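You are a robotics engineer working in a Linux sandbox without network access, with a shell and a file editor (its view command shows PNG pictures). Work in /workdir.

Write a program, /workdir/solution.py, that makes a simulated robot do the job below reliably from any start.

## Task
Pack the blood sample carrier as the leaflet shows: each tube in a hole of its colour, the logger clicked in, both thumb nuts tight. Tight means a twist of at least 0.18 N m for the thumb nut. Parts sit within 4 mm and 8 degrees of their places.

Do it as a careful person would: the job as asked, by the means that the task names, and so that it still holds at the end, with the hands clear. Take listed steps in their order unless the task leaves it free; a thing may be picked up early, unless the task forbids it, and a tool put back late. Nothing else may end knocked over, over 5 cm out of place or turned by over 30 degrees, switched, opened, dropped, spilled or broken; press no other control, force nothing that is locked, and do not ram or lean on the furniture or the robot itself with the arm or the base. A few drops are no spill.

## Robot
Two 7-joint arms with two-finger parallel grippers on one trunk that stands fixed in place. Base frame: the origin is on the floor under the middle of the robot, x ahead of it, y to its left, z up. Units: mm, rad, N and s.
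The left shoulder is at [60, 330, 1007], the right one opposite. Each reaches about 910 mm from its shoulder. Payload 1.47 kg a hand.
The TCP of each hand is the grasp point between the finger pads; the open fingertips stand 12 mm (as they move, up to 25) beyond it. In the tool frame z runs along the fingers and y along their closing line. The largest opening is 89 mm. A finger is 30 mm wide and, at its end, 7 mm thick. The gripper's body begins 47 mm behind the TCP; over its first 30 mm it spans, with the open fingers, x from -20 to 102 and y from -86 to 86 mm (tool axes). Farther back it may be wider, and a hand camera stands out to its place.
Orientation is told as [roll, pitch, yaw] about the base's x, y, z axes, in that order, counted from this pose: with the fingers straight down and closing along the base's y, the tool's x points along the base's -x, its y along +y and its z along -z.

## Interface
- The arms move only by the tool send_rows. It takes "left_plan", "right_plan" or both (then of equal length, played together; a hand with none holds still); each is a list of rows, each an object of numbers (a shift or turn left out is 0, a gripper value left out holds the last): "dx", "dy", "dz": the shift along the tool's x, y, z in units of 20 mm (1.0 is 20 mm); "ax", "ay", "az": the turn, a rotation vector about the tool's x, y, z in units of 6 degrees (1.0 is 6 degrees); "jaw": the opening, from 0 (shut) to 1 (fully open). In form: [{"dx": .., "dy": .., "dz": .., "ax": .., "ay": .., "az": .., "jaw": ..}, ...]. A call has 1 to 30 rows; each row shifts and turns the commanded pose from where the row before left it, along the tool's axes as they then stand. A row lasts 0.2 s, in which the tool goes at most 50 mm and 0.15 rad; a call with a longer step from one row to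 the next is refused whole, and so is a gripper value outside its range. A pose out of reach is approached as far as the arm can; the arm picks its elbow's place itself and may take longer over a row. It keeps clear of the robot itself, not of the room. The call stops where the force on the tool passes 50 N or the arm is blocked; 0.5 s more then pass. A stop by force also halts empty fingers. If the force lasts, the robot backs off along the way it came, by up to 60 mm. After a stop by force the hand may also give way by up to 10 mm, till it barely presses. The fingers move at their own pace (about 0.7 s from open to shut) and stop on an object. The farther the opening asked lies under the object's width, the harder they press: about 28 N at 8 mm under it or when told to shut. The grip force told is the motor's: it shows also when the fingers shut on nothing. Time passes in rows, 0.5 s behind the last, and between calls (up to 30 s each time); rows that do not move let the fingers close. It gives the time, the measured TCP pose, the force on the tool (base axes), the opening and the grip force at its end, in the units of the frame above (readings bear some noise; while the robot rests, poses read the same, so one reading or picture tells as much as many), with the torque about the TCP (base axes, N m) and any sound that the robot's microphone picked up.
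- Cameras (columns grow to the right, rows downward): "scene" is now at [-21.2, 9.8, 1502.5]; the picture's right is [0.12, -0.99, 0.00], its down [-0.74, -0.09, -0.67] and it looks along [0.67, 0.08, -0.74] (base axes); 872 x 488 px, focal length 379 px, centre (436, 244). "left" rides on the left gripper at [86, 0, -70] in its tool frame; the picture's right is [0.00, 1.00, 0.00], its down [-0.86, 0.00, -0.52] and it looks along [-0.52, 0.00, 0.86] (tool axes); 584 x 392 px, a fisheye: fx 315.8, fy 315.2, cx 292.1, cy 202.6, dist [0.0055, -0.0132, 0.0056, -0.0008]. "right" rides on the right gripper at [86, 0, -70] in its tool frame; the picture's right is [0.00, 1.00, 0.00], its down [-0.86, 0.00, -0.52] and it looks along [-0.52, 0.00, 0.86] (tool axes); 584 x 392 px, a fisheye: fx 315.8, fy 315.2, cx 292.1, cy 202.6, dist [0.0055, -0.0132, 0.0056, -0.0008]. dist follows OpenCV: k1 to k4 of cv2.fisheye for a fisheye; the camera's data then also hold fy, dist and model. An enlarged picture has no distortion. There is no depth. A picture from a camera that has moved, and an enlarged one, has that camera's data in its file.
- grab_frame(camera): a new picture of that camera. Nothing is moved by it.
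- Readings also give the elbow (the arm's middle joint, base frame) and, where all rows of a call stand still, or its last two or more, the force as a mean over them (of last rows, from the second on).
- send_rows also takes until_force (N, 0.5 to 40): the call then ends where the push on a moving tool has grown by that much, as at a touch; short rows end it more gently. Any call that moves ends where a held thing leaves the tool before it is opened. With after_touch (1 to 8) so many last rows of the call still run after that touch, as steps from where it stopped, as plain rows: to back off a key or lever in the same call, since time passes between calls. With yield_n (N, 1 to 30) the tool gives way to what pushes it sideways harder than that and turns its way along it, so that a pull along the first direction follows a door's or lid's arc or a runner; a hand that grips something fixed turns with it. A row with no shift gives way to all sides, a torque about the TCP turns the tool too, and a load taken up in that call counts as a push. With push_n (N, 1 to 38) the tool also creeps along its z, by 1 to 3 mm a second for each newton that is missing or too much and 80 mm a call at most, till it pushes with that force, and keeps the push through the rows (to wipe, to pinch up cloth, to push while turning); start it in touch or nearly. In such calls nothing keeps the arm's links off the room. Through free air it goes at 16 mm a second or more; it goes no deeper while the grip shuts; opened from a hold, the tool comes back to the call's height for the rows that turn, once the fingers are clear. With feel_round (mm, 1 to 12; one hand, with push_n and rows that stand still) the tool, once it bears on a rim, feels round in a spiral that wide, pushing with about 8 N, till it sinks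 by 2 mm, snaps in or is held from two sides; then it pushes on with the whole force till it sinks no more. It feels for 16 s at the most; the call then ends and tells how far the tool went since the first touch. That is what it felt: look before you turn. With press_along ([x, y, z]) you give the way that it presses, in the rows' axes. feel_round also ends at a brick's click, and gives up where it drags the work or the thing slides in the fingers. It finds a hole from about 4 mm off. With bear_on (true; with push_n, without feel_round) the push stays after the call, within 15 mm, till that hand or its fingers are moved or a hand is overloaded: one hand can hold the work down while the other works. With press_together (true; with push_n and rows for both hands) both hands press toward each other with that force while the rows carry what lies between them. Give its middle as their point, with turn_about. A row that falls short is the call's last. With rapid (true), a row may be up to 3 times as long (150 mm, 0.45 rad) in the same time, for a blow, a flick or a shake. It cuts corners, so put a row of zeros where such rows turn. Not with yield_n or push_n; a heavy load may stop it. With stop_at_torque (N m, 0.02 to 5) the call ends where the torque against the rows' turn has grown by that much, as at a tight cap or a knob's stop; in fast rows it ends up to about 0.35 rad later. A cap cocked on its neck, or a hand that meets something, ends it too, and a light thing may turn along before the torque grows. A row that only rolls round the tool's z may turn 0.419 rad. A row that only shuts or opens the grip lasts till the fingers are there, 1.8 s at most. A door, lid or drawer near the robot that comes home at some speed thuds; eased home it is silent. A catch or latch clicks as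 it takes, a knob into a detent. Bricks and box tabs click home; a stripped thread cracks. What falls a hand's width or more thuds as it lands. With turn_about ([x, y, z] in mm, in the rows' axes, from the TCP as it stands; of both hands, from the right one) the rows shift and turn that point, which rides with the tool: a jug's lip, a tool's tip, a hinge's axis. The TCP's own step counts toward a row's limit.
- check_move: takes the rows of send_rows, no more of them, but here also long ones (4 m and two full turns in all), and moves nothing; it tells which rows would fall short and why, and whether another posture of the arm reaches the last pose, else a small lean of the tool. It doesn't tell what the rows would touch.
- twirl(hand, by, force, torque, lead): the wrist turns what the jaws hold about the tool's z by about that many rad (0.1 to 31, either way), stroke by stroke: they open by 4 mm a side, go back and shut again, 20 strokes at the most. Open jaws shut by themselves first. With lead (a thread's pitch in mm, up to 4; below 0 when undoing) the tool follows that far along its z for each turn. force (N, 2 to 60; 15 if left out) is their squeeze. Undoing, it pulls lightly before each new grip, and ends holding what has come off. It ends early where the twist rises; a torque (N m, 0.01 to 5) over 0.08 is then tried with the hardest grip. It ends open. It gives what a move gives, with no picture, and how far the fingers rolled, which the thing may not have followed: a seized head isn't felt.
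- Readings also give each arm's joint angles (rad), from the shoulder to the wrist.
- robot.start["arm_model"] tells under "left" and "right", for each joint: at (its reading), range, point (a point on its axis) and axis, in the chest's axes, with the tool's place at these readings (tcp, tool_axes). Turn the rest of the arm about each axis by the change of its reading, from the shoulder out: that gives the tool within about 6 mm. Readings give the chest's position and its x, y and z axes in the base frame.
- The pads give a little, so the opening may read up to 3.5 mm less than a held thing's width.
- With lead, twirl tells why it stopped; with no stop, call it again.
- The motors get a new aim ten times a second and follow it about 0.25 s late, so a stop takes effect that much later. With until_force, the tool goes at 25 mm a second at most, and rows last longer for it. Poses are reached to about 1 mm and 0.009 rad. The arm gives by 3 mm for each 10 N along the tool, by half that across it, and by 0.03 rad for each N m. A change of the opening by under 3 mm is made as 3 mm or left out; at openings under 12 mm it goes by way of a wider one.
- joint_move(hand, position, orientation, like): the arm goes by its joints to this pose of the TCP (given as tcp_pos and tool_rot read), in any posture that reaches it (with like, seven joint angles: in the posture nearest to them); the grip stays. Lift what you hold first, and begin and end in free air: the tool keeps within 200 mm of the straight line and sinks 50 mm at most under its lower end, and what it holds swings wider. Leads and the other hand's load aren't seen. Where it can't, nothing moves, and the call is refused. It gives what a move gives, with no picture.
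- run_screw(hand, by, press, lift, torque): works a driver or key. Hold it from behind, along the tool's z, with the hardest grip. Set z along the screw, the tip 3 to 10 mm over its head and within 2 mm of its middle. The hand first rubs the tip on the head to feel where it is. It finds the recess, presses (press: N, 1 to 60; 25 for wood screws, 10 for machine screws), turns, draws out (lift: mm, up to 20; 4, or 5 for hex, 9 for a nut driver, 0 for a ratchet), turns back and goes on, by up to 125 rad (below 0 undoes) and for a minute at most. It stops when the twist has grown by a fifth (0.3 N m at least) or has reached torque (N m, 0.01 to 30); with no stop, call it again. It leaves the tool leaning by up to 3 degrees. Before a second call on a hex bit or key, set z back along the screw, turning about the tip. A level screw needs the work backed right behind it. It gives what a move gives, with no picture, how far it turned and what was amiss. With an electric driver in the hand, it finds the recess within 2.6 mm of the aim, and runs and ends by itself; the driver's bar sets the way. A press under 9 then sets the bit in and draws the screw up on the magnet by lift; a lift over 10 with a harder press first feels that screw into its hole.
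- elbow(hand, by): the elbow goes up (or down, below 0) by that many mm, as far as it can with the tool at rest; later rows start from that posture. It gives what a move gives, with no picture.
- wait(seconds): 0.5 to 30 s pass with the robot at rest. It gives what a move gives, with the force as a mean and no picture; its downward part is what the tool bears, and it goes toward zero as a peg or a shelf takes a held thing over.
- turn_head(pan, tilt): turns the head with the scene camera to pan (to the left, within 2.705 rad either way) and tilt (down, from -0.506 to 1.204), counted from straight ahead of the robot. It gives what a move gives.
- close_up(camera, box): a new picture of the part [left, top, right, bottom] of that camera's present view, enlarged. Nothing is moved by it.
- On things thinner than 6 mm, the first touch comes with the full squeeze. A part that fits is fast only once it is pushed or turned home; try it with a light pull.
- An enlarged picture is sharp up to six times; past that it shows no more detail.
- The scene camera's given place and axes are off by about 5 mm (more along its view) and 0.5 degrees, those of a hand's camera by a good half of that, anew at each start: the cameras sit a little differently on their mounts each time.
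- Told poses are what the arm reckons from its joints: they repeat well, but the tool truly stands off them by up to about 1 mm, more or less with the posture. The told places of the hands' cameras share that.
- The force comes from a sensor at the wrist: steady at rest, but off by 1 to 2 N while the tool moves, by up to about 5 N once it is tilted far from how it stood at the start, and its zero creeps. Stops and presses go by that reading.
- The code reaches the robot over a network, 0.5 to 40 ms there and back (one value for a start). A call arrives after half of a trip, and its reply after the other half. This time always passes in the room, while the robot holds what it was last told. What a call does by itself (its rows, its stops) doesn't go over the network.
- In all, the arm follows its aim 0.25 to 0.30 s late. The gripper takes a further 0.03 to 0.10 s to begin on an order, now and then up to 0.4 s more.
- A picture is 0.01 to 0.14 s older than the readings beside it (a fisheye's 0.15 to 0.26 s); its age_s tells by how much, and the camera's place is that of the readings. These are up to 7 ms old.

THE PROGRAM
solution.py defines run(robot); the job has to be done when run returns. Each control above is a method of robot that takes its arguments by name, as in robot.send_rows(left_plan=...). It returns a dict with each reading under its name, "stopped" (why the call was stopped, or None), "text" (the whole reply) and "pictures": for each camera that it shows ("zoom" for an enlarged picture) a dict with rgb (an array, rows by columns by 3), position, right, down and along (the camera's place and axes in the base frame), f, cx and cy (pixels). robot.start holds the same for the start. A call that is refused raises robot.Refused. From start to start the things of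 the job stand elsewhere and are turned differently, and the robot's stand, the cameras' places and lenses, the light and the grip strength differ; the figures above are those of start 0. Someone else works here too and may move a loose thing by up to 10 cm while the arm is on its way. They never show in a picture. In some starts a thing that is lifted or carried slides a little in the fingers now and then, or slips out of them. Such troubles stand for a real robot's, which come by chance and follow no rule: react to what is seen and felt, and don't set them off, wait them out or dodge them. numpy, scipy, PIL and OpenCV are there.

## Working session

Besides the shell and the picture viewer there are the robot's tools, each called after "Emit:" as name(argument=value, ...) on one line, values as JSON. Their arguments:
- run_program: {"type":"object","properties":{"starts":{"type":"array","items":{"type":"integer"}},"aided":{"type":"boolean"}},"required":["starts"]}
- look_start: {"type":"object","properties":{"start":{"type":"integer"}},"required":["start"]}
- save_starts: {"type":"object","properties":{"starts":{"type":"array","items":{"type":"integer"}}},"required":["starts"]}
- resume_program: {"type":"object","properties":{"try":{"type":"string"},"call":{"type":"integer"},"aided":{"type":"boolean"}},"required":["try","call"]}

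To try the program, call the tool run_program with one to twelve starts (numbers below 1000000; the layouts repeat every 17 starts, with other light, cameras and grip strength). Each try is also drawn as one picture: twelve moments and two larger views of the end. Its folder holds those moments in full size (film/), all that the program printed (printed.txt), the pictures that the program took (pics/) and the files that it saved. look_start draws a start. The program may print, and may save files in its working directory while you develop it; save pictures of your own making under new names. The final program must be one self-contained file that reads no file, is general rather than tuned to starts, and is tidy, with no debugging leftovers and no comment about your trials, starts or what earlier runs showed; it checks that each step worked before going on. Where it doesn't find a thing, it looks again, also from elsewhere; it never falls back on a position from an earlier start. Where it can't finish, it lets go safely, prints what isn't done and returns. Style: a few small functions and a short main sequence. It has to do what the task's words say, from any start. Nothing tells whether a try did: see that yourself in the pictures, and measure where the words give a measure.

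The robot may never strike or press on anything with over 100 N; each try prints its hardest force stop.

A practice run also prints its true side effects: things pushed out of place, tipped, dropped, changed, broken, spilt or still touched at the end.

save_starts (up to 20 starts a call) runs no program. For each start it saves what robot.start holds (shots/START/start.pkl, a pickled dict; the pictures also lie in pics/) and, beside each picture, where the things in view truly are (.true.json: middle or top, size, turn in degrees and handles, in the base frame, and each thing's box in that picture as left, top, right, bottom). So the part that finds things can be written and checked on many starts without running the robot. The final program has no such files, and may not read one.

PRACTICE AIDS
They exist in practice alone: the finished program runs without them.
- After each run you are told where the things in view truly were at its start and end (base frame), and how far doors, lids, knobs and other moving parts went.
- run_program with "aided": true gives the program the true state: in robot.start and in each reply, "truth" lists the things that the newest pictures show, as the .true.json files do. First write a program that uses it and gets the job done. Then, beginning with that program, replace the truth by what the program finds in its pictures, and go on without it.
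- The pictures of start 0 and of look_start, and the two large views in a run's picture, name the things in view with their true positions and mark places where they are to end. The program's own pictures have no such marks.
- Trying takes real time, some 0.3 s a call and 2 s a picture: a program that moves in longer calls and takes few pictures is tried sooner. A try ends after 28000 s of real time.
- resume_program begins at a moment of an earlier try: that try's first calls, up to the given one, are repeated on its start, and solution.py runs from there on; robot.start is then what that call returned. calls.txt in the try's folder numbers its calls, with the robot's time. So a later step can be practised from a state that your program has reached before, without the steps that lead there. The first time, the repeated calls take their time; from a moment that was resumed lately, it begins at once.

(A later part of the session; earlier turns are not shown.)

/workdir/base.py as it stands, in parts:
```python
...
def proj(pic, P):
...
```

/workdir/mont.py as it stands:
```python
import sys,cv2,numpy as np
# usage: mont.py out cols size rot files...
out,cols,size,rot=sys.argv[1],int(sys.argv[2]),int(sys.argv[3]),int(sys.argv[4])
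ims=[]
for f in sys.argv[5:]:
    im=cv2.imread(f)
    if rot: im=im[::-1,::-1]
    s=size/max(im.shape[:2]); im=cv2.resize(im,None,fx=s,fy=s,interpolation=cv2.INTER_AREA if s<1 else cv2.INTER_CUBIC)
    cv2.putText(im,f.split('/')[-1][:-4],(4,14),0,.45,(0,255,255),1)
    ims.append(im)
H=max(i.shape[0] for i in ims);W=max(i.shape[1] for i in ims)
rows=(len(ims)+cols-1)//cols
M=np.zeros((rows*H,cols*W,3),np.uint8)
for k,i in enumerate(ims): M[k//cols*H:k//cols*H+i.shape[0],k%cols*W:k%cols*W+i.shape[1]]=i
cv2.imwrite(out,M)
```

Emit:
run_program(starts=[0])

```text
start 0: the program ran to its end; ended at 66 s after 67 calls; force stops 0; side effects: none; picture: runs/005_start0/film.png
truly, at the start (base frame, mm): sample carrier middle [732.0, 102.0, 803.0], turned -106.0 degrees; white tube rack middle [687.0, 485.0, 761.0], turned 174.0 degrees; carrier lid middle [676.0, -179.0, 796.0], turned -95.0 degrees; purple sample tube middle [694.0, 307.0, 788.0], turned -89.0 degrees; purple sample tube middle [732.0, 268.0, 788.0], turned -89.0 degrees; red sample tube middle [692.0, 387.0, 788.0], turned -39.0 degrees; red sample tube middle [731.0, 348.0, 788.0], turned -39.0 degrees; yellow sample tube middle [694.0, 267.0, 788.0], turned -114.0 degrees; yellow sample tube middle [730.0, 388.0, 788.0], turned -114.0 degrees; green sample tube middle [693.0, 347.0, 788.0], turned -64.0 degrees; green sample tube middle [732.0, 308.0, 788.0], turned -64.0 degrees; cool pack middle [790.0, -83.0, 784.0], turned -69.0 degrees; cool pack middle [561.0, -113.0, 784.0], turned 114.0 degrees; temperature logger middle [578.0, 92.0, 782.0], turned -103.0 degrees; thumb nut middle [541.0, -240.0, 749.0], turned 73.0 degrees; thumb nut middle [526.0, 134.0, 749.0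], turned -121.0 degrees
truly, at the end (base frame, mm): sample carrier middle [732.0, 102.0, 803.0], turned -106.0 degrees; white tube rack middle [687.0, 485.0, 761.0], turned 174.0 degrees; carrier lid middle [676.0, -179.0, 796.0], turned -95.0 degrees; purple sample tube middle [694.0, 307.0, 788.0], turned -89.0 degrees; purple sample tube middle [732.0, 268.0, 788.0], turned -89.0 degrees; red sample tube middle [692.0, 387.0, 788.0], turned -39.0 degrees; red sample tube middle [731.0, 348.0, 788.0], turned -39.0 degrees; yellow sample tube middle [694.0, 267.0, 788.0], turned -114.0 degrees; yellow sample tube middle [730.0, 388.0, 788.0], turned -114.0 degrees; green sample tube middle [693.0, 347.0, 788.0], turned -64.0 degrees; green sample tube middle [732.0, 308.0, 788.0], turned -64.0 degrees; cool pack middle [790.0, -83.0, 784.0], turned -69.0 degrees; cool pack middle [561.0, -113.0, 784.0], turned 114.0 degrees; temperature logger middle [578.0, 92.0, 782.0], turned -103.0 degrees; thumb nut middle [541.0, -240.0, 749.0], turned 73.0 degrees; thumb nut middle [526.0, 134.0, 749.0], turned -121.0 degrees
mm 40.3 [599.5, 298.6, 960.0] [0.009, 0.4, -3.133] q [-0.068, 0.003, 0.131, 2.208, -0.04, 0.532, 0.099] F [0.5, -0.1, 0.2] w 88.8 0.0 None
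 0.2mm 41.0 [599.5, 298.8, 959.9] [0.009, 0.4, -3.133] q [-0.07, 0.003, 0.131, 2.208, -0.038, 0.532, 0.099] F [0.3, 0.2, 0.3] w 88.8 0.0 None
 0.2mm 41.8 [599.4, 298.7, 960.0] [0.009, 0.4, -3.133] q [-0.07, 0.003, 0.131, 2.208, -0.038, 0.532, 0.099] F [0.5, -0.2, 0.0] w 88.8 0.0 None
 43.1 [560.8, 151.2, 949.1] [-0.01, 0.0, -3.141] q [0.108, 0.229, 0.262, 1.815, -0.077, 1.108, 0.398] F [0.1, 0.4, 0.2] w 88.8 0.0 None
 46.6 [560.8, -130.2, 939.3] [0.005, -0.997, 1.566] q [-0.084, 0.272, 0.133, 2.014, 1.108, 1.155, 0.97] F [0.5, -0.1, 0.6] w 88.8 0.1 None
1 47.8 [560.3, 149.9, 949.2] [-0.009, 0.0, 3.14] q [0.108, 0.229, 0.264, 1.817, -0.075, 1.108, 0.398] F [0.2, 0.0, 0.2] w 88.8 0.0 None
0.75 49.1 [560.3, 149.9, 949.2] [-0.009, 0.0, 3.14] q [0.108, 0.229, 0.264, 1.817, -0.075, 1.108, 0.398] F [0.1, 0.1, 0.4] w 66.7 0.0 None
0.5 50.5 [560.3, 149.9, 949.2] [-0.009, 0.0, 3.14] q [0.108, 0.229, 0.264, 1.817, -0.075, 1.108, 0.398] F [0.0, 0.0, 0.4] w 43.9 0.1 None
0.3 51.9 [560.3, 149.9, 949.2] [-0.009, 0.0, 3.14] q [0.108, 0.229, 0.264, 1.817, -0.075, 1.108, 0.398] F [-0.1, -0.3, 0.2] w 26.7 0.0 None
0.15 53.2 [560.3, 149.9, 949.2] [-0.009, 0.0, 3.14] q [0.108, 0.229, 0.264, 1.817, -0.075, 1.108, 0.398] F [-0.1, -0.3, 0.4] w 12.9 0.0 None
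0 54.6 [560.3, 149.9, 949.2] [-0.009, 0.0, 3.14] q [0.108, 0.229, 0.264, 1.817, -0.075, 1.108, 0.398] F [-0.1, -0.3, 0.4] w 0.0 22.4 None
 57.6 [560.6, 150.0, 950.6] [0.0, -0.005, -1.567] q [0.243, 0.22, 0.11, 1.819, -0.021, 1.103, 1.934] F [0.2, 0.0, 0.4] w 0.0 22.6 None
0 58.7 [560.5, 150.0, 950.4] [0.0, -0.005, -1.571] q [0.241, 0.22, 0.112, 1.819, -0.023, 1.103, 1.932] F [0.0, 0.1, 0.5] w 0.0 22.3 None
0.15 60.1 [560.5, 149.9, 950.4] [0.0, -0.005, -1.571] q [0.243, 0.22, 0.112, 1.819, -0.023, 1.103, 1.932] F [0.1, -0.2, 0.7] w 12.9 0.0 None
0.3 61.4 [560.5, 150.0, 950.4] [0.0, -0.005, -1.571] q [0.241, 0.22, 0.112, 1.819, -0.023, 1.103, 1.932] F [0.1, 0.0, 0.5] w 26.7 0.0 None
0.5 62.8 [560.5, 150.0, 950.4] [0.0, -0.005, -1.571] q [0.241, 0.22, 0.112, 1.819, -0.023, 1.103, 1.932] F [0.2, 0.0, 0.6] w 44.9 0.0 None
0.75 64.3 [560.5, 149.9, 950.4] [0.0, -0.005, -1.571] q [0.241, 0.22, 0.112, 1.819, -0.023, 1.103, 1.932] F [0.2, 0.0, 0.7] w 66.7 0.1 None
1 65.7 [560.5, 150.0, 950.4] [0.0, -0.005, -1.571] q [0.241, 0.22, 0.112, 1.819, -0.023, 1.103, 1.932] F [0.1, -0.2, 0.7] w 88.8 0.1 None
```

```bash
cd /workdir; d=$(ls -d runs/* | tail -1); echo $d; head -62 $d/printed.txt | cut -c1-220; ls $d/pics/*.png | xargs -n1 basename | tr '\n' ' '
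```

```text
runs/005_start0
jm 4.2 [499.9, 399.9, 1019.8] [-0.003, 0.398, -3.142] q [-0.171, -0.384, -0.01, 2.407, 0.094, 0.728, -0.237] F [0.3, 0.2, 0.2] w 88.8 0.0 None
jm 7.4 [499.5, -399.7, 1019.8] [-0.004, 0.399, 3.142] q [-0.15, -0.386, -0.031, 2.409, 0.094, 0.728, -0.241] F [0.1, 0.1, -0.3] w 88.8 0.0 None
t: 7.4
left_tcp_pos: [500.0, 399.7, 1019.9]
left_tool_rot: [-0.003, 0.398, -3.14]
left_ft_force: [0.5, -0.1, 0.5]
left_moment: [0.01, 0.1, 0.01]
left_width: 88.8
left_grip_force: 0.0
left_joint angles: [-0.171, -0.384, -0.009, 2.407, 0.094, 0.728, -0.236]
left_elbow: [0.1, 319.9, 1297.9]
right_tcp_pos: [499.5, -399.7, 1019.8]
right_tool_rot: [-0.004, 0.399, 3.142]
right_ft_force: [0.1, 0.1, -0.3]
right_moment: [-0.02, 0.01, -0.01]
right_width: 88.8
right_grip_force: 0.0
right_joint angles: [-0.15, -0.386, -0.031, 2.409, 0.094, 0.728, -0.241]
right_elbow: [-1.1, -322.0, 1298.1]
chest position: [-0.0, 0.2, 1007.0]
chest axes: [[1.0, 0.0, 0.0], [0.0, 1.0, 0.0], [0.0, 0.0, 1.0]]
head pan, tilt: [0.12, 0.834]
[0.         0.4        3.14159265]
[600, 200, 980] 9.2 [599.8, 199.7, 980.4] [0.002, 0.4, -3.141] q [-0.065, 0.033, 0.33, 2.105, -0.188, 0.627, 0.393] F [0.4, 0.0, 0.0] w 88.8 0.1 None
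 wait 10.7 [599.4, 200.2, 980.6] [0.003, 0.401, 3.142] q [-0.066, 0.03, 0.33, 2.108, -0.185, 0.623, 0.389] F [0.3, -0.1, 0.0] w 88.8 0.0 None
 zero 11.4 [599.4, 200.2, 980.6] [0.003, 0.401, 3.142] q [-0.066, 0.03, 0.33, 2.108, -0.185, 0.623, 0.389] F [0.5, 0.1, 0.2] w 88.8 0.1 None
 again 12.1 [599.4, 200.2, 980.6] [0.003, 0.401, 3.142] q [-0.066, 0.03, 0.33, 2.108, -0.185, 0.623, 0.389] F [0.4, 0.2, 0.0] w 88.8 0.0 None
 again 12.9 [600.9, 200.0, 979.6] [-0.005, 0.4, 3.138] q [-0.065, 0.038, 0.33, 2.101, -0.201, 0.628, 0.4] F [0.3, 0.1, 0.1] w 88.8 0.0 None
[700, 100, 960] 15.0 [700.1, 100.9, 960.9] [0.002, 0.398, -3.142] q [0.122, 0.487, 0.319, 1.555, -0.415, 0.784, 0.625] F [0.2, 0.0, 0.1] w 88.8 0.1 None
 wait 16.5 [700.0, 100.7, 960.8] [0.002, 0.398, -3.142] q [0.122, 0.487, 0.319, 1.555, -0.415, 0.785, 0.625] F [0.3, 0.0, 0.4] w 88.8 0.0 None
 zero 18.0 [700.0, 99.8, 959.9] [0.002, 0.398, -3.142] q [0.126, 0.489, 0.318, 1.553, -0.417, 0.784, 0.627] F [0.2, 0.1, 0.0] w 88.8 0.0 None
 again 18.8 [700.0, 99.9, 959.9] [0.002, 0.398, -3.142] q [0.124, 0.489, 0.318, 1.553, -0.417, 0.784, 0.627] F [0.2, 0.0, 0.3] w 88.8 0.0 None
 again 19.5 [699.7, 99.8, 959.6] [0.0, 0.405, 3.142] q [0.126, 0.485, 0.314, 1.564, -0.424, 0.771, 0.634] F [0.2, 0.3, -0.2] w 88.8 0.2 None
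[770, 0, 960] 21.6 [770.9, 1.2, 961.2] [-0.007, 0.4, 3.14] q [0.405, 1.056, 0.257, 0.583, -0.449, 1.183, 0.595] F [0.4, 0.3, -0.1] w 88.8 0.1 None
 wait 23.1 [770.9, 1.4, 961.5] [-0.005, 0.4, 3.14] q [0.405, 1.056, 0.257, 0.583, -0.449, 1.183, 0.595] F [0.4, 0.1, 0.1] w 88.8 0.1 None
 zero 24.6 [771.1, -0.1, 960.3] [-0.005, 0.4, 3.14] q [0.408, 1.063, 0.257, 0.572, -0.449, 1.185, 0.595] F [0.3, 0.0, 0.2] w 88.8 0.1 None
 again 25.4 [769.2, 0.2, 959.9] [0.003, 0.401, -3.14] q [0.394, 1.026, 0.264, 0.646, -0.449, 1.15, 0.609] F [0.4, -0.1, -0.1] w 88.8 0.0 None
 again 26.1 [770.4, 0.1, 959.6] [0.004, 0.4, -3.14] q [0.396, 1.037, 0.262, 0.627, -0.447, 1.157, 0.604] F [-0.2, 0.2, 0.1] w 88.8 0.0 None
[650, -100, 960] 27.6 [649.6, -99.8, 960.6] [-0.005, 0.397, 3.142] q [0.546, 0.738, 0.253, 1.124, -0.501, 1.038, 0.915] F [-0.2, -0.3, 0.5] w 88.8 0.1 None
 wait 29.1 [649.6, -99.7, 960.7] [-0.005, 0.395, -3.141] q [0.546, 0.74, 0.253, 1.122, -0.501, 1.04, 0.913] F [0.2, -0.1, 0.5] w 88.8 0.0 None
 zero 29.8 [649.6, -99.7, 960.7] [-0.005, 0.395, -3.141] q [0.546, 0.74, 0.253, 1.122, -0.501, 1.04, 0.913] F [0.1, -0.2, 0.1] w 88.8 0.0 None
 again 30.6 [650.7, -100.4, 959.6] [0.004, 0.405, -3.138] q [0.545, 0.735, 0.251, 1.138, -0.504, 1.019, 0.922] F [0.2, -0.1, 0.5] w 88.8 0.1 None
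 again 31.3 [649.4, -99.8, 960.1] [-0.004, 0.398, 3.138] q [0.545, 0.733, 0.253, 1.136, -0.503, 1.028, 0.913] F [0.1, -0.5, 0.3] w 88.8 0.1 None
[600, 300, 960] 33.6 [600.4, 299.6, 960.1] [0.002, 0.4, 3.138] q [-0.07, 0.005, 0.131, 2.204, -0.044, 0.532, 0.089] F [0.5, -0.1, 0.4] w 88.8 0.1 None
 wait 35.1 [600.4, 299.9, 960.0] [-0.002, 0.4, 3.138] q [-0.07, 0.005, 0.131, 2.203, -0.047, 0.534, 0.094] F [0.3, 0.0, 0.4] w 88.8 0.1 None
 zero 35.9 [600.4, 299.9, 960.0] [-0.002, 0.4, 3.138] q [-0.07, 0.005, 0.131, 2.203, -0.047, 0.534, 0.094] F [0.0, 0.0, 0.2] w 88.8 0.0 None
 again 36.6 [600.4, 299.9, 960.1] [-0.002, 0.4, 3.138] q [-0.07, 0.005, 0.131, 2.203, -0.047, 0.534, 0.094] F [0.3, -0.2, 0.1] w 88.8 0.1 None
 again 37.3 [599.4, 299.1, 960.1] [0.007, 0.4, -3.133] q [-0.07, 0.002, 0.131, 2.208, -0.042, 0.532, 0.099] F [0.2, -0.4, 0.2] w 88.8 0.0 None
 0.2mm 38.1 [599.2, 300.0, 960.0] [0.009, 0.4, -3.133] q [-0.07, 0.002, 0.129, 2.208, -0.038, 0.532, 0.096] F [0.2, -0.3, 0.3] w 88.8 0.0 None
 0.2mm 38.8 [599.2, 299.9, 959.9] [0.009, 0.4, -3.133] q [-0.07, 0.002, 0.129, 2.208, -0.038, 0.532, 0.096] F [0.3, -0.2, 0.1] w 88.8 0.1 None
 0.2mm 39.5 [599.2, 299.9, 959.9] [0.009, 0.4, -3.133] q [-0.07, 0.002, 0.129, 2.208, -0.038, 0.532, 0.096] F [0.1, -0.1, 0.3] w 88.8 0.2 None
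 0.2mm 40.3 [599.5, 298.6, 960.0] [0.009, 0.4, -3.133] q [-0.068, 0.003, 0.131, 2.208, -0.04, 0.532, 0.099] F [0.5, -0.1, 0.2] w 88.8 0.0 None
 0.2mm 41.0 [599.5, 298.8, 959.9] [0.009, 0.4, -3.133] q [-0.07, 0.003, 0.131, 2.208, -0.038, 0.532, 0.099] F [0.3, 0.2, 0.3] w 88.8 0.0 None
 0.2mm 41.8 [599.4, 298.7, 960.0] [0.009, 0.4, -3.133] q [-0.07, 0.003, 0.131, 2.208, -0.038, 0.532, 0.099] F [0.5, -0.2, 0.0] w 88.8 0.0 None
 43.1 [560.8, 151.2, 949.1] [-0.01, 0.0, -3.141] q [0.108, 0.229, 0.262, 1.815, -0.077, 1.108, 0.398] F [0.1, 0.4, 0.2] w 88.8 0.0 None
 46.6 [560.8, -130.2, 939.3] [0.005, -0.997, 1.566] q [-0.084, 0.272, 0.133, 2.014, 1.108, 1.155, 0.97] F [0.5, -0.1, 0.6] w 88.8 0.1 None
1 47.8 [560.3, 149.9, 949.2] [-0.009, 0.0, 3.14] q [0.108, 0.229, 0.264, 1.817, -0.075, 1.108, 0.398] F [0.2, 0.0, 0.2] w 88.8 0.0 None
0.75 49.1 [560.3, 149.9, 949.2] [-0.009, 0.0, 3.14] q [0.108, 0.229, 0.264, 1.817, -0.075, 1.108, 0.398] F [0.1, 0.1, 0.4] w 66.7 0.0 None
0.5 50.5 [560.3, 149.9, 949.2] [-0.009, 0.0, 3.14] q [0.108, 0.229, 0.264, 1.817, -0.075, 1.108, 0.398] F [0.0, 0.0, 0.4] w 43.9 0.1 None
0.3 51.9 [560.3, 149.9, 949.2] [-0.009, 0.0, 3.14] q [0.108, 0.229, 0.264, 1.817, -0.075, 1.108, 0.398] F [-0.1, -0.3, 0.2] w 26.7 0.0 None
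0.15 53.2 [560.3, 149.9, 949.2] [-0.009, 0.0, 3.14] q [0.108, 0.229, 0.264, 1.817, -0.075, 1.108, 0.398] F [-0.1, -0.3, 0.4] w 12.9 0.0 None
0 54.6 [560.3, 149.9, 949.2] [-0.009, 0.0, 3.14] q [0.108, 0.229, 0.264, 1.817, -0.075, 1.108, 0.398] F [-0.1, -0.3, 0.4] w 0.0 22.4 None
000_left.png 000_right.png 000_scene.png 044_zoom.png 046_zoom.png 047_zoom.png 049_zoom.png 050_zoom.png 052_zoom.png 053_zoom.png 056_zoom.png 057_zoom.png 059_zoom.png 060_zoom.png 062_zoom.png 063_zoom.png 067_zoom.png 069_zoom.png 071_zoom.png 074_zoom.png 076_zoom.png 078_zoom.png 
```

```bash
cd /workdir/runs/005_start0/pics; python3 /workdir/mont.py /workdir/m.png 4 450 0 044_zoom.png 046_zoom.png 056_zoom.png 062_zoom.png 047_zoom.png 053_zoom.png 057_zoom.png 063_zoom.png 067_zoom.png 071_zoom.png 074_zoom.png 078_zoom.png
```

```text
(no output)
```

View /workdir/m.png

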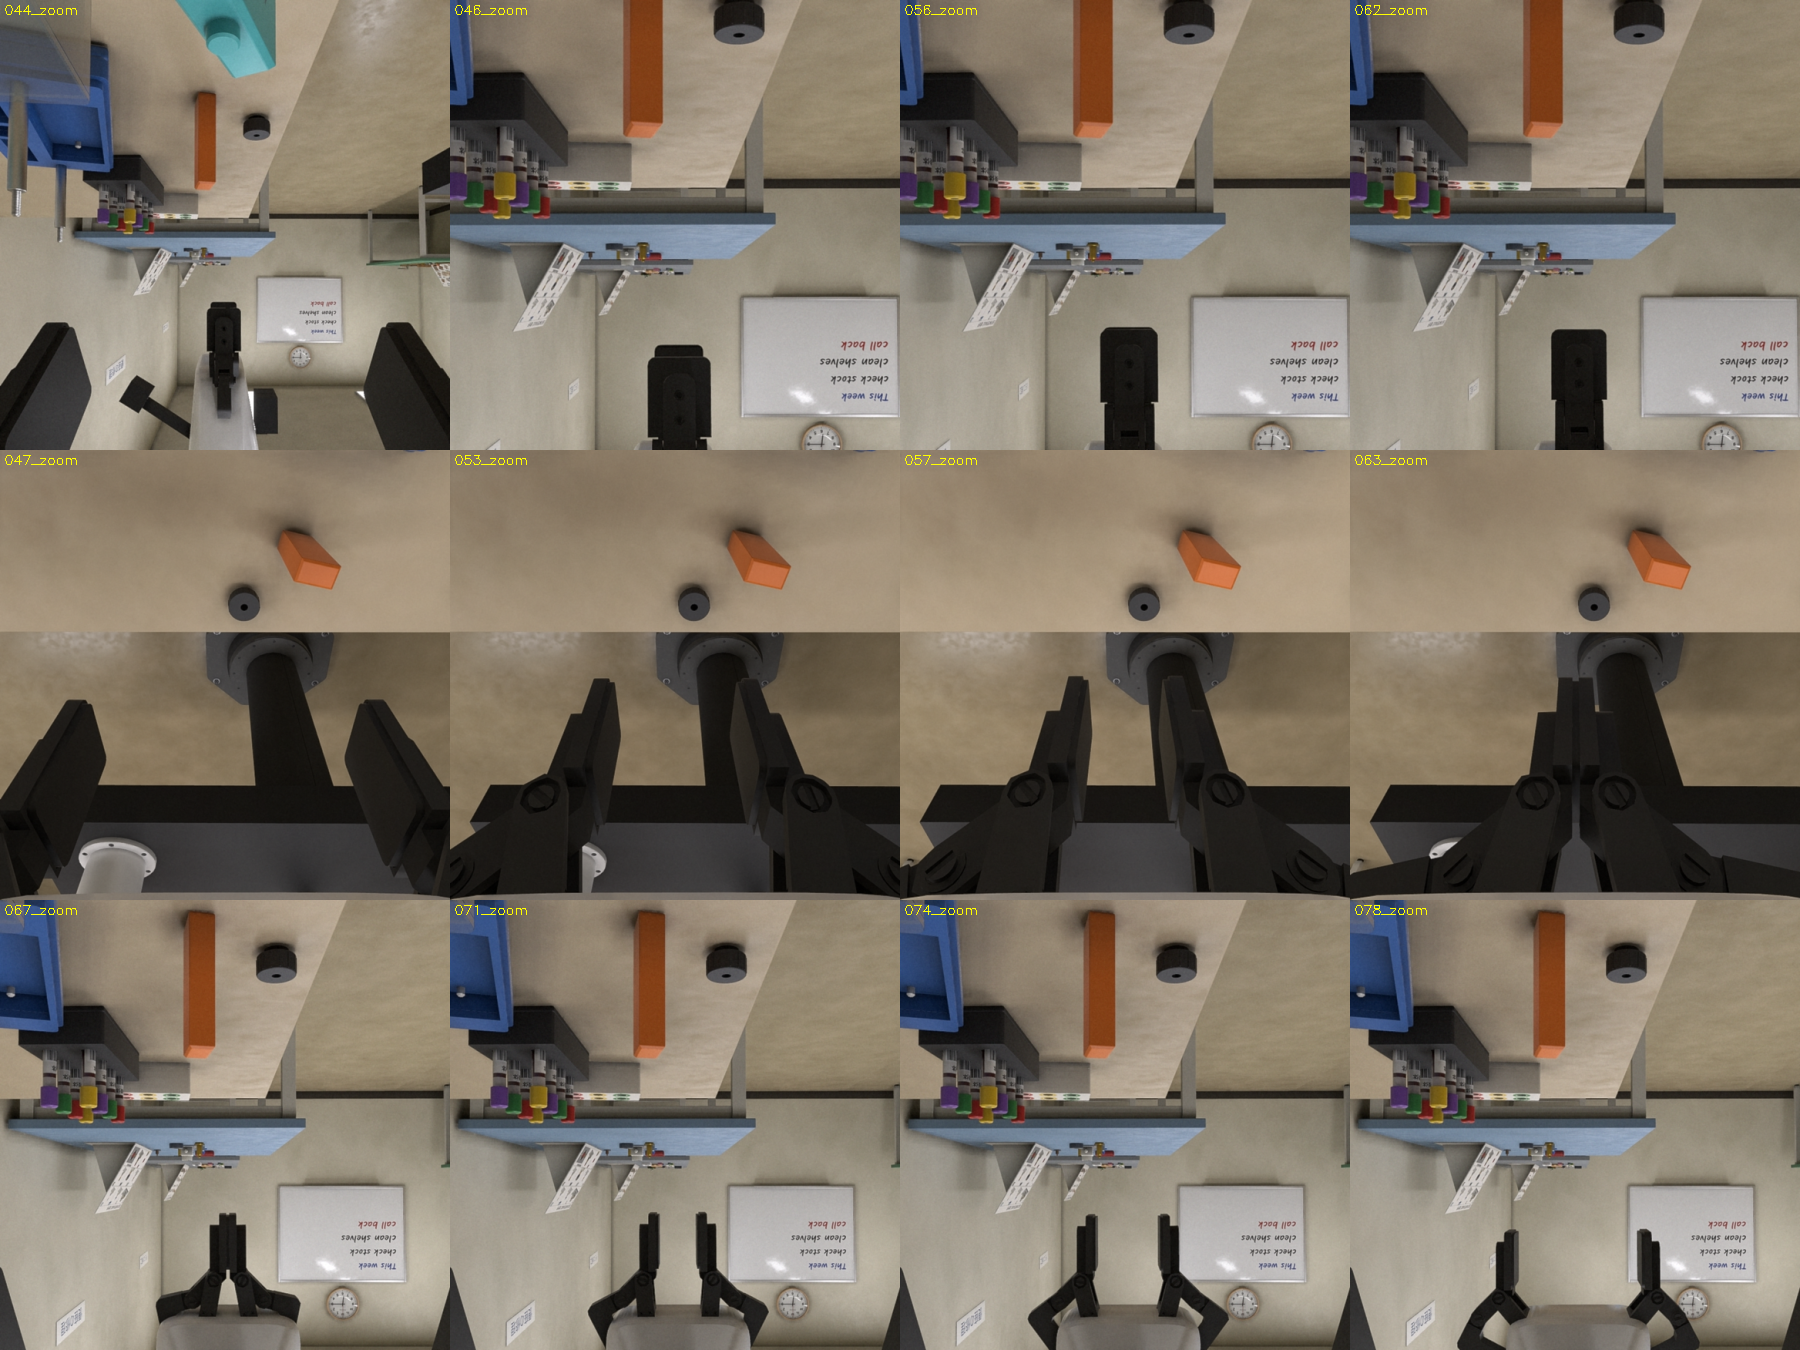

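```bash
cd /workdir; cat > dev.py <<'E'
import numpy as np, cv2, json
from base import *
np.set_printoptions(precision=2, suppress=True, linewidth=200)
def load(f):
    p=json.load(open(f.replace('.png','')+'.json'))
    for k in ('position','right','down','along','dist'):
        if k in p: p[k]=np.array(p[k],float)
    p['rgb']=cv2.imread(f.replace('.png','')+'.png')[...,::-1].copy()
    return p
def ortho(pic,o,u,v,ur,vr,s=4,grid=10,gain=1):
    U,V=np.meshgrid(np.arange(ur[0],ur[1],1/s),np.arange(vr[1],vr[0],-1/s))
    P=np.array(o)+U[...,None]*np.array(u)+V[...,None]*np.array(v)
    uv=(proj(pic,P)-0.5).astype(np.float32)
    im=cv2.remap(np.ascontiguousarray(pic['rgb'][...,::-1]),uv[...,0],uv[...,1],cv2.INTER_CUBIC)
    im=np.clip(255*(im/255.)**(1/gain),0,255).astype(np.uint8)
    ov=im.copy()
    if grid:
        for a in range(int(np.ceil(ur[0]/grid))*grid,int(ur[1]),grid):
            x=int((a-ur[0])*s); cv2.line(ov,(x,0),(x,im.shape[0]),(0,255,0) if a else (0,0,255),1)
        for a in range(int(np.ceil(vr[0]/grid))*grid,int(vr[1]),grid):
            y=int((vr[1]-a)*s); cv2.line(ov,(0,y),(im.shape[1],y),(0,255,0) if a else (0,0,255),1)
        im=cv2.addWeighted(im,.7,ov,.3,0)
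        for a in range(int(np.ceil(ur[0]/grid/2))*grid*2,int(ur[1]),grid*2): cv2.putText(im,str(a),(int((a-ur[0])*s),10),0,.35,(0,255,255))
        for a in range(int(np.ceil(vr[0]/grid/2))*grid*2,int(vr[1]),grid*2): cv2.putText(im,str(a),(0,int((vr[1]-a)*s)),0,.35,(0,255,255))
    return im
E
python3 - <<'E'
from dev import *
d='runs/005_start0/pics/'
A=ortho(load(d+'044_zoom'),[560.5,150.5,949.2],[1,0,0],[0,0,1],(-70,130),(-40,130),4,gain=1.6)
ims=[ortho(load(d+f+'_zoom'),[560.5,150,950.4],[1,0,0],[0,0,1],(-100,100),(-40,70),3,gain=2) for f in ('067','069','071','074','076','078')]
B=np.vstack([np.hstack(ims[:3]),np.hstack(ims[3:])])
M=np.zeros((A.shape[0]+B.shape[0],B.shape[1],3),np.uint8);M[:A.shape[0],:A.shape[1]]=A;M[A.shape[0]:]=B
C=ortho(load(d+'069_zoom'),[560.5,150,950.4],[1,0,0],[0,0,1],(-50,50),(-35,35),9,gain=2);M[:C.shape[0],850:850+C.shape[1]]=C
cv2.imwrite('m.png',M)
E
```

```text
(no output)
```

View /workdir/m.png

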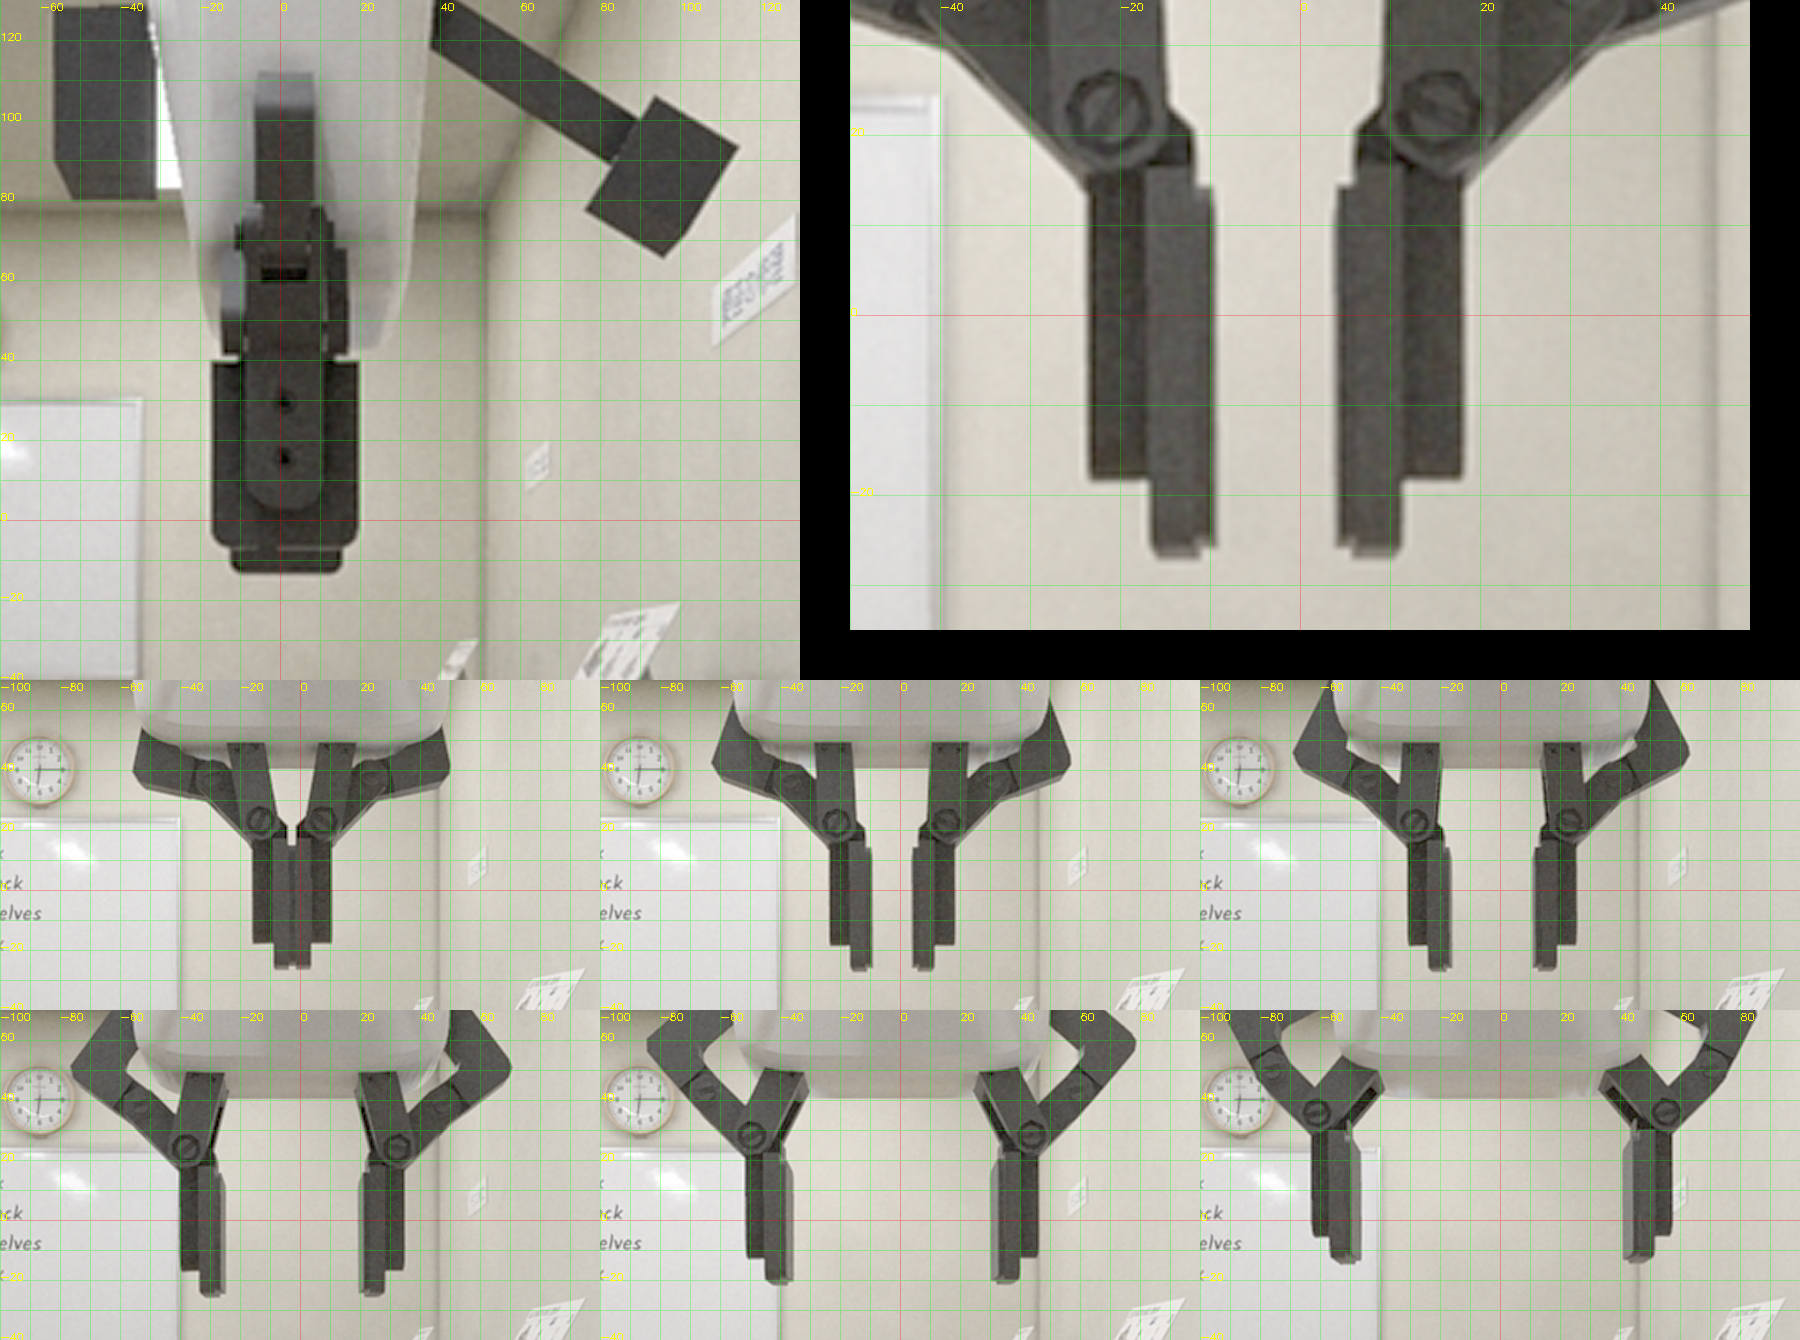

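```bash
cd /workdir; cat > base.py <<'E'
import numpy as np, cv2, pickle, json
from scipy.spatial.transform import Rotation as Rot
R0 = np.diag([-1.0, 1.0, -1.0])
def rpy2R(rpy): return Rot.from_euler('xyz', rpy).as_matrix() @ R0
def R2rpy(R): return Rot.from_matrix(R @ R0).as_euler('xyz')
def tool(psi, lean):
    return Rot.from_euler('z', psi).as_matrix() @ Rot.from_euler('y', -lean).as_matrix() @ np.diag([1.0, -1.0, -1.0])
def show(o, h, tag=''):
    print(tag, o['t'], o[h+'_tcp_pos'], o[h+'_tool_rot'], 'F', o[h+'_ft_force'], 'M', o[h+'_moment'], 'w', o[h+'_width'], o[h+'_grip_force'], o['stopped'], [l for l in o['text'].split('\n') if l.split(':')[0] not in o or 'sound' in l or 'hear' in l])
def proj(pic, P):
    d = np.asarray(P, float) - pic['position']
    x, y, z = d @ pic['right'], d @ pic['down'], d @ pic['along']
    if pic.get('model') == 'fisheye':
        r = np.hypot(x, y); th = np.arctan2(r, z); k = pic['dist']
        td = th*(1+k[0]*th**2+k[1]*th**4+k[2]*th**6+k[3]*th**8)
        s = td/np.maximum(r, 1e-9)
        return np.stack([pic['cx']+pic['f']*x*s, pic['cy']+pic['fy']*y*s], -1)
    return np.stack([pic['cx']+pic['f']*x/z, pic['cy']+pic['f']*y/z], -1)
class Arm:
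    def __init__(s, robot, h):
        s.r = robot; s.h = h; s.last = robot.start; s.rebase(); s.lens = robot.start['pictures'][h]
    def call(s, name, **kw):
        out = getattr(s.r, name)(**kw)
        if 'left_tcp_pos' in out: s.last = out
        return out
    def pose(s): return np.array(s.last[s.h+'_tcp_pos'], float), rpy2R(s.last[s.h+'_tool_rot'])
    def rebase(s): s.p, s.R = s.pose()
    def home(s, p, R):
        o = s.call('joint_move', hand=s.h, position=[float(a) for a in p], orientation=[float(a) for a in R2rpy(R)], like=[0, 0.2, 0, 1.9, 0, 1.2, 0])
        s.p, s.R = np.array(p, float), R
    def rows(s, p, R, step=45, rstep=0.14):
        p = np.array(p, float)
        rv = Rot.from_matrix(s.R.T @ R).as_rotvec()
        n = max(1, int(np.ceil(max(np.linalg.norm(p-s.p)/step, np.linalg.norm(rv)/rstep))))
        out = []
        for i in range(n):
            Ri = s.R @ Rot.from_rotvec(rv*i/n).as_matrix()
            out.append(dict(zip(('dx','dy','dz','ax','ay','az'), map(float, [*(Ri.T @ (p-s.p)/n/20), *(np.degrees(rv/n)/6)]))))
        s.p, s.R = p, R
        return out
    def send(s, rows, **kw):
        for i in range(0, len(rows), 30):
            out = s.call('send_rows', **{s.h+'_plan': rows[i:i+30]}, **kw)
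            if out['stopped']: s.rebase(); break
        return out
    def move(s, p, R=None, step=45, jaw=None, settle=1, **kw):
        rows = s.rows(p, s.R if R is None else R, step) + [{'dx': 0.0}]*settle
        if jaw is not None: rows[0] = dict(rows[0], jaw=jaw/89)
        return s.send(rows, **kw)
    def jaw(s, w): return s.send([{'jaw': w/89}, {'dx': 0.0}])
    def zoom(s, target, half):
        p, R = s.pose()
        cam = dict(s.lens, position=p+R@[86,0,-70], right=R@[0,1,0], down=R@[-.856,0,-.517], along=R@[-.517,0,.856])
        u, v = proj(cam, target)
        u = np.clip(u, half, 584-half); v = np.clip(v, half, 392-half)
        return s.call('close_up', camera=s.h, box=[int(u-half), int(v-half), int(u+half), int(v+half)])['pictures']['zoom']
    def view(s, target, dist, psi, lean, half, off=0.2):
        R = tool(psi, lean); a = 0.543-off
        p = np.array(target) - dist*R@[-np.sin(a),0,np.cos(a)] - R@[86,0,-70]
        o = s.move(p, R); show(o, s.h, p.round())
        return s.zoom(target, half)
E
cat base.py > solution.py; cat >> solution.py <<'E'
def run(robot):
    L, R = Arm(robot, 'left'), Arm(robot, 'right')
    L.home([500, 400, 1020], tool(0, .4)); R.home([500, -400, 1020], tool(0, .4))
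    T = {}
    for t in L.call('grab_frame', camera='scene')['truth']: T.setdefault(t['name'], []).append(np.array(t['centre']))
    c = T['sample carrier'][0]*[1,1,0]+[0,0,780]
    for a in (L, R):
        for psi, lean in ((0, .4), (-1.5, .1), (-1.5, .6), (0, 0), (1.5, .1), (0, .9)):
            if a is R: psi = -psi
            a.view(c, 300, psi, lean, 140)
        a.move([500, 400 if a is L else -400, 1020], tool(0, .4))
    for name, a, half, dist in (('white tube rack', L, 110, 260), ('temperature logger', L, 70, 260), ('thumb nut', R, 45, 230), ('cool pack', R, 80, 260), ('carrier lid', R, 150, 310), ('red sample tube', L, 110, 260)):
        for psi, lean in ((0, .4), (-1.5, 0), (1.5, -.3), (0.3, -.3), (2.4, -0.1)):
            a.view(T[name][0], dist, psi, lean, half)
        a.move([500, 400 if a is L else -400, 1020], tool(0, .4))
E
```

```text
(no output)
```

Emit:
run_program(starts=[8], aided=true)

```text
start 8: the program ran to its end; ended at 142 s after 95 calls; force stops 2, the hardest at 65 N; side effects: none; picture: runs/006_start8/film.png
truly, at the start (base frame, mm): sample carrier middle [612.0, -96.0, 803.0], turned -91.0 degrees; white tube rack middle [732.0, 83.0, 761.0], turned -174.0 degrees; carrier lid middle [775.0, -351.0, 796.0], turned 0.0 degrees; purple sample tube middle [649.0, 206.0, 788.0], turned -97.0 degrees; purple sample tube middle [682.0, 162.0, 788.0], turned -97.0 degrees; red sample tube middle [658.0, 286.0, 788.0], turned -47.0 degrees; red sample tube middle [691.0, 241.0, 788.0], turned -47.0 degrees; yellow sample tube middle [644.0, 167.0, 788.0], turned -122.0 degrees; yellow sample tube middle [696.0, 281.0, 788.0], turned -122.0 degrees; green sample tube middle [653.0, 246.0, 788.0],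 turned -72.0 degrees; green sample tube middle [686.0, 202.0, 788.0], turned -72.0 degrees; cool pack middle [516.0, -277.0, 784.0], turned -100.0 degrees; cool pack middle [581.0, -359.0, 784.0], turned 64.0 degrees; temperature logger middle [575.0, 131.0, 782.0], turned -81.0 degrees; thumb nut middle [713.0, -160.0, 749.0], turned 155.0 degrees; thumb nut middle [798.0, 232.0, 749.0], turned -90.0 degrees
truly, at the end (base frame, mm): sample carrier middle [610.0, -96.0, 803.0], turned -92.0 degrees; white tube rack middle [732.0, 83.0, 761.0], turned -174.0 degrees; carrier lid middle [775.0, -351.0, 796.0], turned 0.0 degrees; purple sample tube middle [649.0, 206.0, 788.0], turned -97.0 degrees; purple sample tube middle [682.0, 162.0, 788.0], turned -97.0 degrees; red sample tube middle [658.0, 286.0, 788.0], turned -47.0 degrees; red sample tube middle [691.0, 241.0, 788.0], turned -47.0 degrees; yellow sample tube middle [644.0, 167.0, 788.0], turned -122.0 degrees; yellow sample tube middle [696.0, 281.0, 788.0], turned -122.0 degrees; green sample tube middle [653.0, 246.0, 788.0], turned -72.0 degrees; green sample tube middle [686.0, 202.0, 788.0], turned -72.0 degrees; cool pack middle [516.0, -277.0, 784.0], turned -100.0 degrees; cool pack middle [581.0, -359.0, 784.0], turned 64.0 degrees; temperature logger middle [575.0, 131.0, 782.0], turned -81.0 degrees; thumb nut middle [713.0, -160.0, 749.0], turned 155.0 degrees; thumb nut middle [798.0, 232.0, 749.0], turned -90.0 degrees
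[0.068, -0.014, -2.393] F [-10.0, -17.7, 0.5] M [1.75, -1.05, 0.87] w 88.7 0.0 None []
[ 746. -150.  892.] 83.8 [688.9, -148.1, 883.2] [0.065, -0.013, -2.407] F [-11.5, -16.9, 0.7] M [1.72, -1.18, 0.93] w 88.7 0.0 None []
[ 709. -156.  896.] 85.5 [697.8, -175.8, 886.2] [0.07, -0.066, -2.086] F [3.3, -1.7, 1.5] M [0.03, 0.3, -0.24] w 88.7 0.3 stopped in row 6 (left hand): the force on the tool passed its limit at 65 N (the readings are from after the stop) (hand on the other arm); the commanded pose is now the measured one []
[ 449. -277.  946.] 89.6 [451.1, -285.4, 941.5] [0.028, 0.428, -3.095] F [0.0, 0.1, -0.1] M [0.0, 0.02, 0.02] w 88.7 0.0 None []
[ 516. -278.  959.] 92.8 [518.7, -283.7, 957.3] [-0.026, 0.019, 1.679] F [0.2, 0.3, -0.2] M [-0.03, 0.03, 0.0] w 88.7 0.0 None []
[ 520. -224.  951.] 98.0 [520.1, -229.3, 948.2] [0.028, -0.318, -1.611] F [-0.2, -0.1, -0.2] M [0.05, -0.04, 0.04] w 88.7 0.0 None []
[ 567. -261.  951.] 100.6 [568.9, -265.3, 949.5] [0.03, -0.281, -2.813] F [0.5, -0.1, -0.2] M [0.02, 0.07, 0.0] w 88.7 0.0 None []
[ 502. -264.  958.] 104.6 [503.9, -269.8, 955.5] [0.002, -0.134, -0.7] F [0.2, 0.2, -0.5] M [-0.03, 0.02, 0.01] w 88.7 0.1 None []
[ 705. -351. 1008.] 110.7 [709.1, -347.4, 1012.1] [0.023, 0.426, -3.087] F [-0.2, 0.3, -0.5] M [-0.04, -0.04, 0.0] w 88.7 0.0 None []
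[ 776. -369. 1018.] 113.3 [763.4, -359.1, 1021.8] [-0.073, 0.119, 2.03] F [0.6, 0.1, -0.8] M [0.0, 0.06, 0.03] w 88.7 0.1 None []
[ 781. -268. 1003.] 114.1 [761.2, -357.0, 1021.4] [-0.059, 0.124, 2.096] F [0.1, 0.2, -0.3] M [-0.02, 0.01, 0.02] w 88.7 0.1 None []
[ 854. -326. 1003.] 116.8 [671.2, -354.4, 995.2] [-0.418, -0.183, 0.997] F [-0.2, 0.2, -0.1] M [0.0, -0.02, 0.02] w 88.7 0.0 None []
[ 745. -324. 1015.] 120.7 [759.3, -290.4, 1010.1] [0.298, 0.207, 3.011] F [-0.2, -0.1, -0.2] M [0.03, -0.03, 0.06] w 88.7 0.0 None []
[591. 286. 950.] 124.2 [595.0, -245.5, 960.4] [0.588, 0.482, 2.274] F [-0.5, 0.3, 0.1] M [-0.01, -0.06, 0.03] w 85.1 0.0 None []
[658. 285. 963.] 125.0 [595.0, -245.6, 960.4] [0.586, 0.48, 2.274] F [-0.1, 0.3, 0.1] M [-0.01, -0.02, 0.01] w 85.1 0.1 None []
[662. 339. 955.] 130.2 [568.6, -211.6, 925.3] [-0.644, -0.81, -0.797] F [-0.3, 0.2, 0.4] M [0.06, -0.03, 0.03] w 85.1 0.0 None []
[709. 302. 955.] 132.4 [615.4, -221.2, 923.3] [0.368, -0.981, -2.365] F [-0.4, 0.3, -0.2] M [-0.03, -0.04, 0.04] w 85.1 0.0 None []
[644. 299. 962.] 136.8 [579.9, -243.5, 959.0] [-0.766, -0.112, -0.197] F [-0.3, 0.3, 0.4] M [0.02, -0.04, 0.02] w 85.1 0.0 None []
```

```bash
cd /workdir; cut -c1-330 runs/006_start8/printed.txt | sed 's/F \[.*w 8/ /' | head -24; cd runs/006_start8/pics;  python3 /workdir/mont.py /workdir/m.png 7 260 0 *zoom.png
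```

```text
[543. -96. 982.] 9.9 [541.6, -95.6, 982.1] [-0.002, 0.4, 3.14]  8.7 0.0 None []
[612. -90. 993.] 12.9 [610.5, -89.6, 992.7] [0.002, 0.098, 1.642]  8.7 0.0 None []
[604.  11. 964.] 14.7 [603.4, 12.1, 964.4] [0.0, 0.599, 1.64]  8.7 0.1 None []
[627. -96. 993.] 17.7 [622.2, -85.5, 988.5] [0.04, 0.045, 3.004]  8.7 0.0 None []
[ 612. -102.  993.] 20.9 [605.3, -88.7, 988.6] [0.051, 0.063, -1.773]  8.7 0.0 None []
[455. -96. 924.] 24.2 [455.1, -64.8, 912.5] [0.072, 0.946, 3.066]  8.7 0.1 None []
[543. -96. 982.] 29.7 [542.7, -95.6, 981.5] [0.0, 0.398, -3.138]  8.7 0.1 None []
[ 612. -102.  993.] 32.7 [611.2, -103.0, 992.9] [0.0, 0.1, -1.644]  8.7 0.0 None []
[ 604. -203.  964.] 34.3 [604.4, -204.8, 964.3] [0.0, 0.6, -1.644]  8.7 0.1 None []
[627. -96. 993.] 37.5 [626.6, -96.4, 992.7] [0.0, -0.002, 3.142]  8.7 0.1 None []
[612. -90. 993.] 40.5 [610.7, -89.5, 993.8] [0.004, 0.101, 1.641]  8.7 0.0 None []
[455. -96. 924.] 43.7 [453.7, -96.1, 924.6] [-0.007, 0.902, 3.135]  8.7 0.1 None []
[665.  83. 923.] 49.5 [688.6, 84.0, 915.7] [0.047, 0.447, 3.026]  8.7 0.0 None []
[732.  82. 936.] 52.8 [743.3, 76.3, 929.4] [-0.066, 0.092, 1.689]  8.7 0.0 None []
[736. 136. 928.] 54.5 [741.7, 77.8, 928.6] [-0.051, 0.096, 1.756]  8.7 0.0 None []
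[783.  99. 928.] 57.2 [688.0, 99.4, 912.7] [-0.396, -0.187, 0.644]  8.7 0.1 None []
[718.  96. 935.] 61.2 [749.0, 120.2, 919.3] [0.277, 0.188, 2.662]  8.7 0.2 None []
[508. 131. 944.] 64.7 [586.0, -106.8, 926.8] [0.272, 0.241, 2.536]  8.7 0.1 None []
[575. 130. 957.] 66.8 [610.6, -126.2, 927.5] [0.222, 0.262, 1.756]  8.7 0.1 None []
[579. 184. 949.] 67.8 [609.5, -123.3, 925.8] [0.274, 0.232, 1.887]  8.7 0.1 None []
[626. 147. 949.] 70.4 [551.9, -108.1, 922.2] [-0.38, 0.159, 0.724]  8.7 0.0 None []
[561. 144. 956.] 74.4 [609.7, -83.0, 908.1] [0.588, 0.019, 2.775]  8.7 0.1 None []
[ 648. -160.  881.] 78.6 [649.7, -173.3, 883.6] [-0.05, 0.407, 3.108]  8.7 0.1 None []
[ 712. -151.  896.] 80.4 [640.5, -150.0, 873.8] [-0.143, 0.3, 2.737]  8.7 0.0 stopped in row 6 (right hand): the force on the tool passed its limit at 62 N (the readings are from after the stop) (hand on the other arm); the commanded pose is now the measured one []
```

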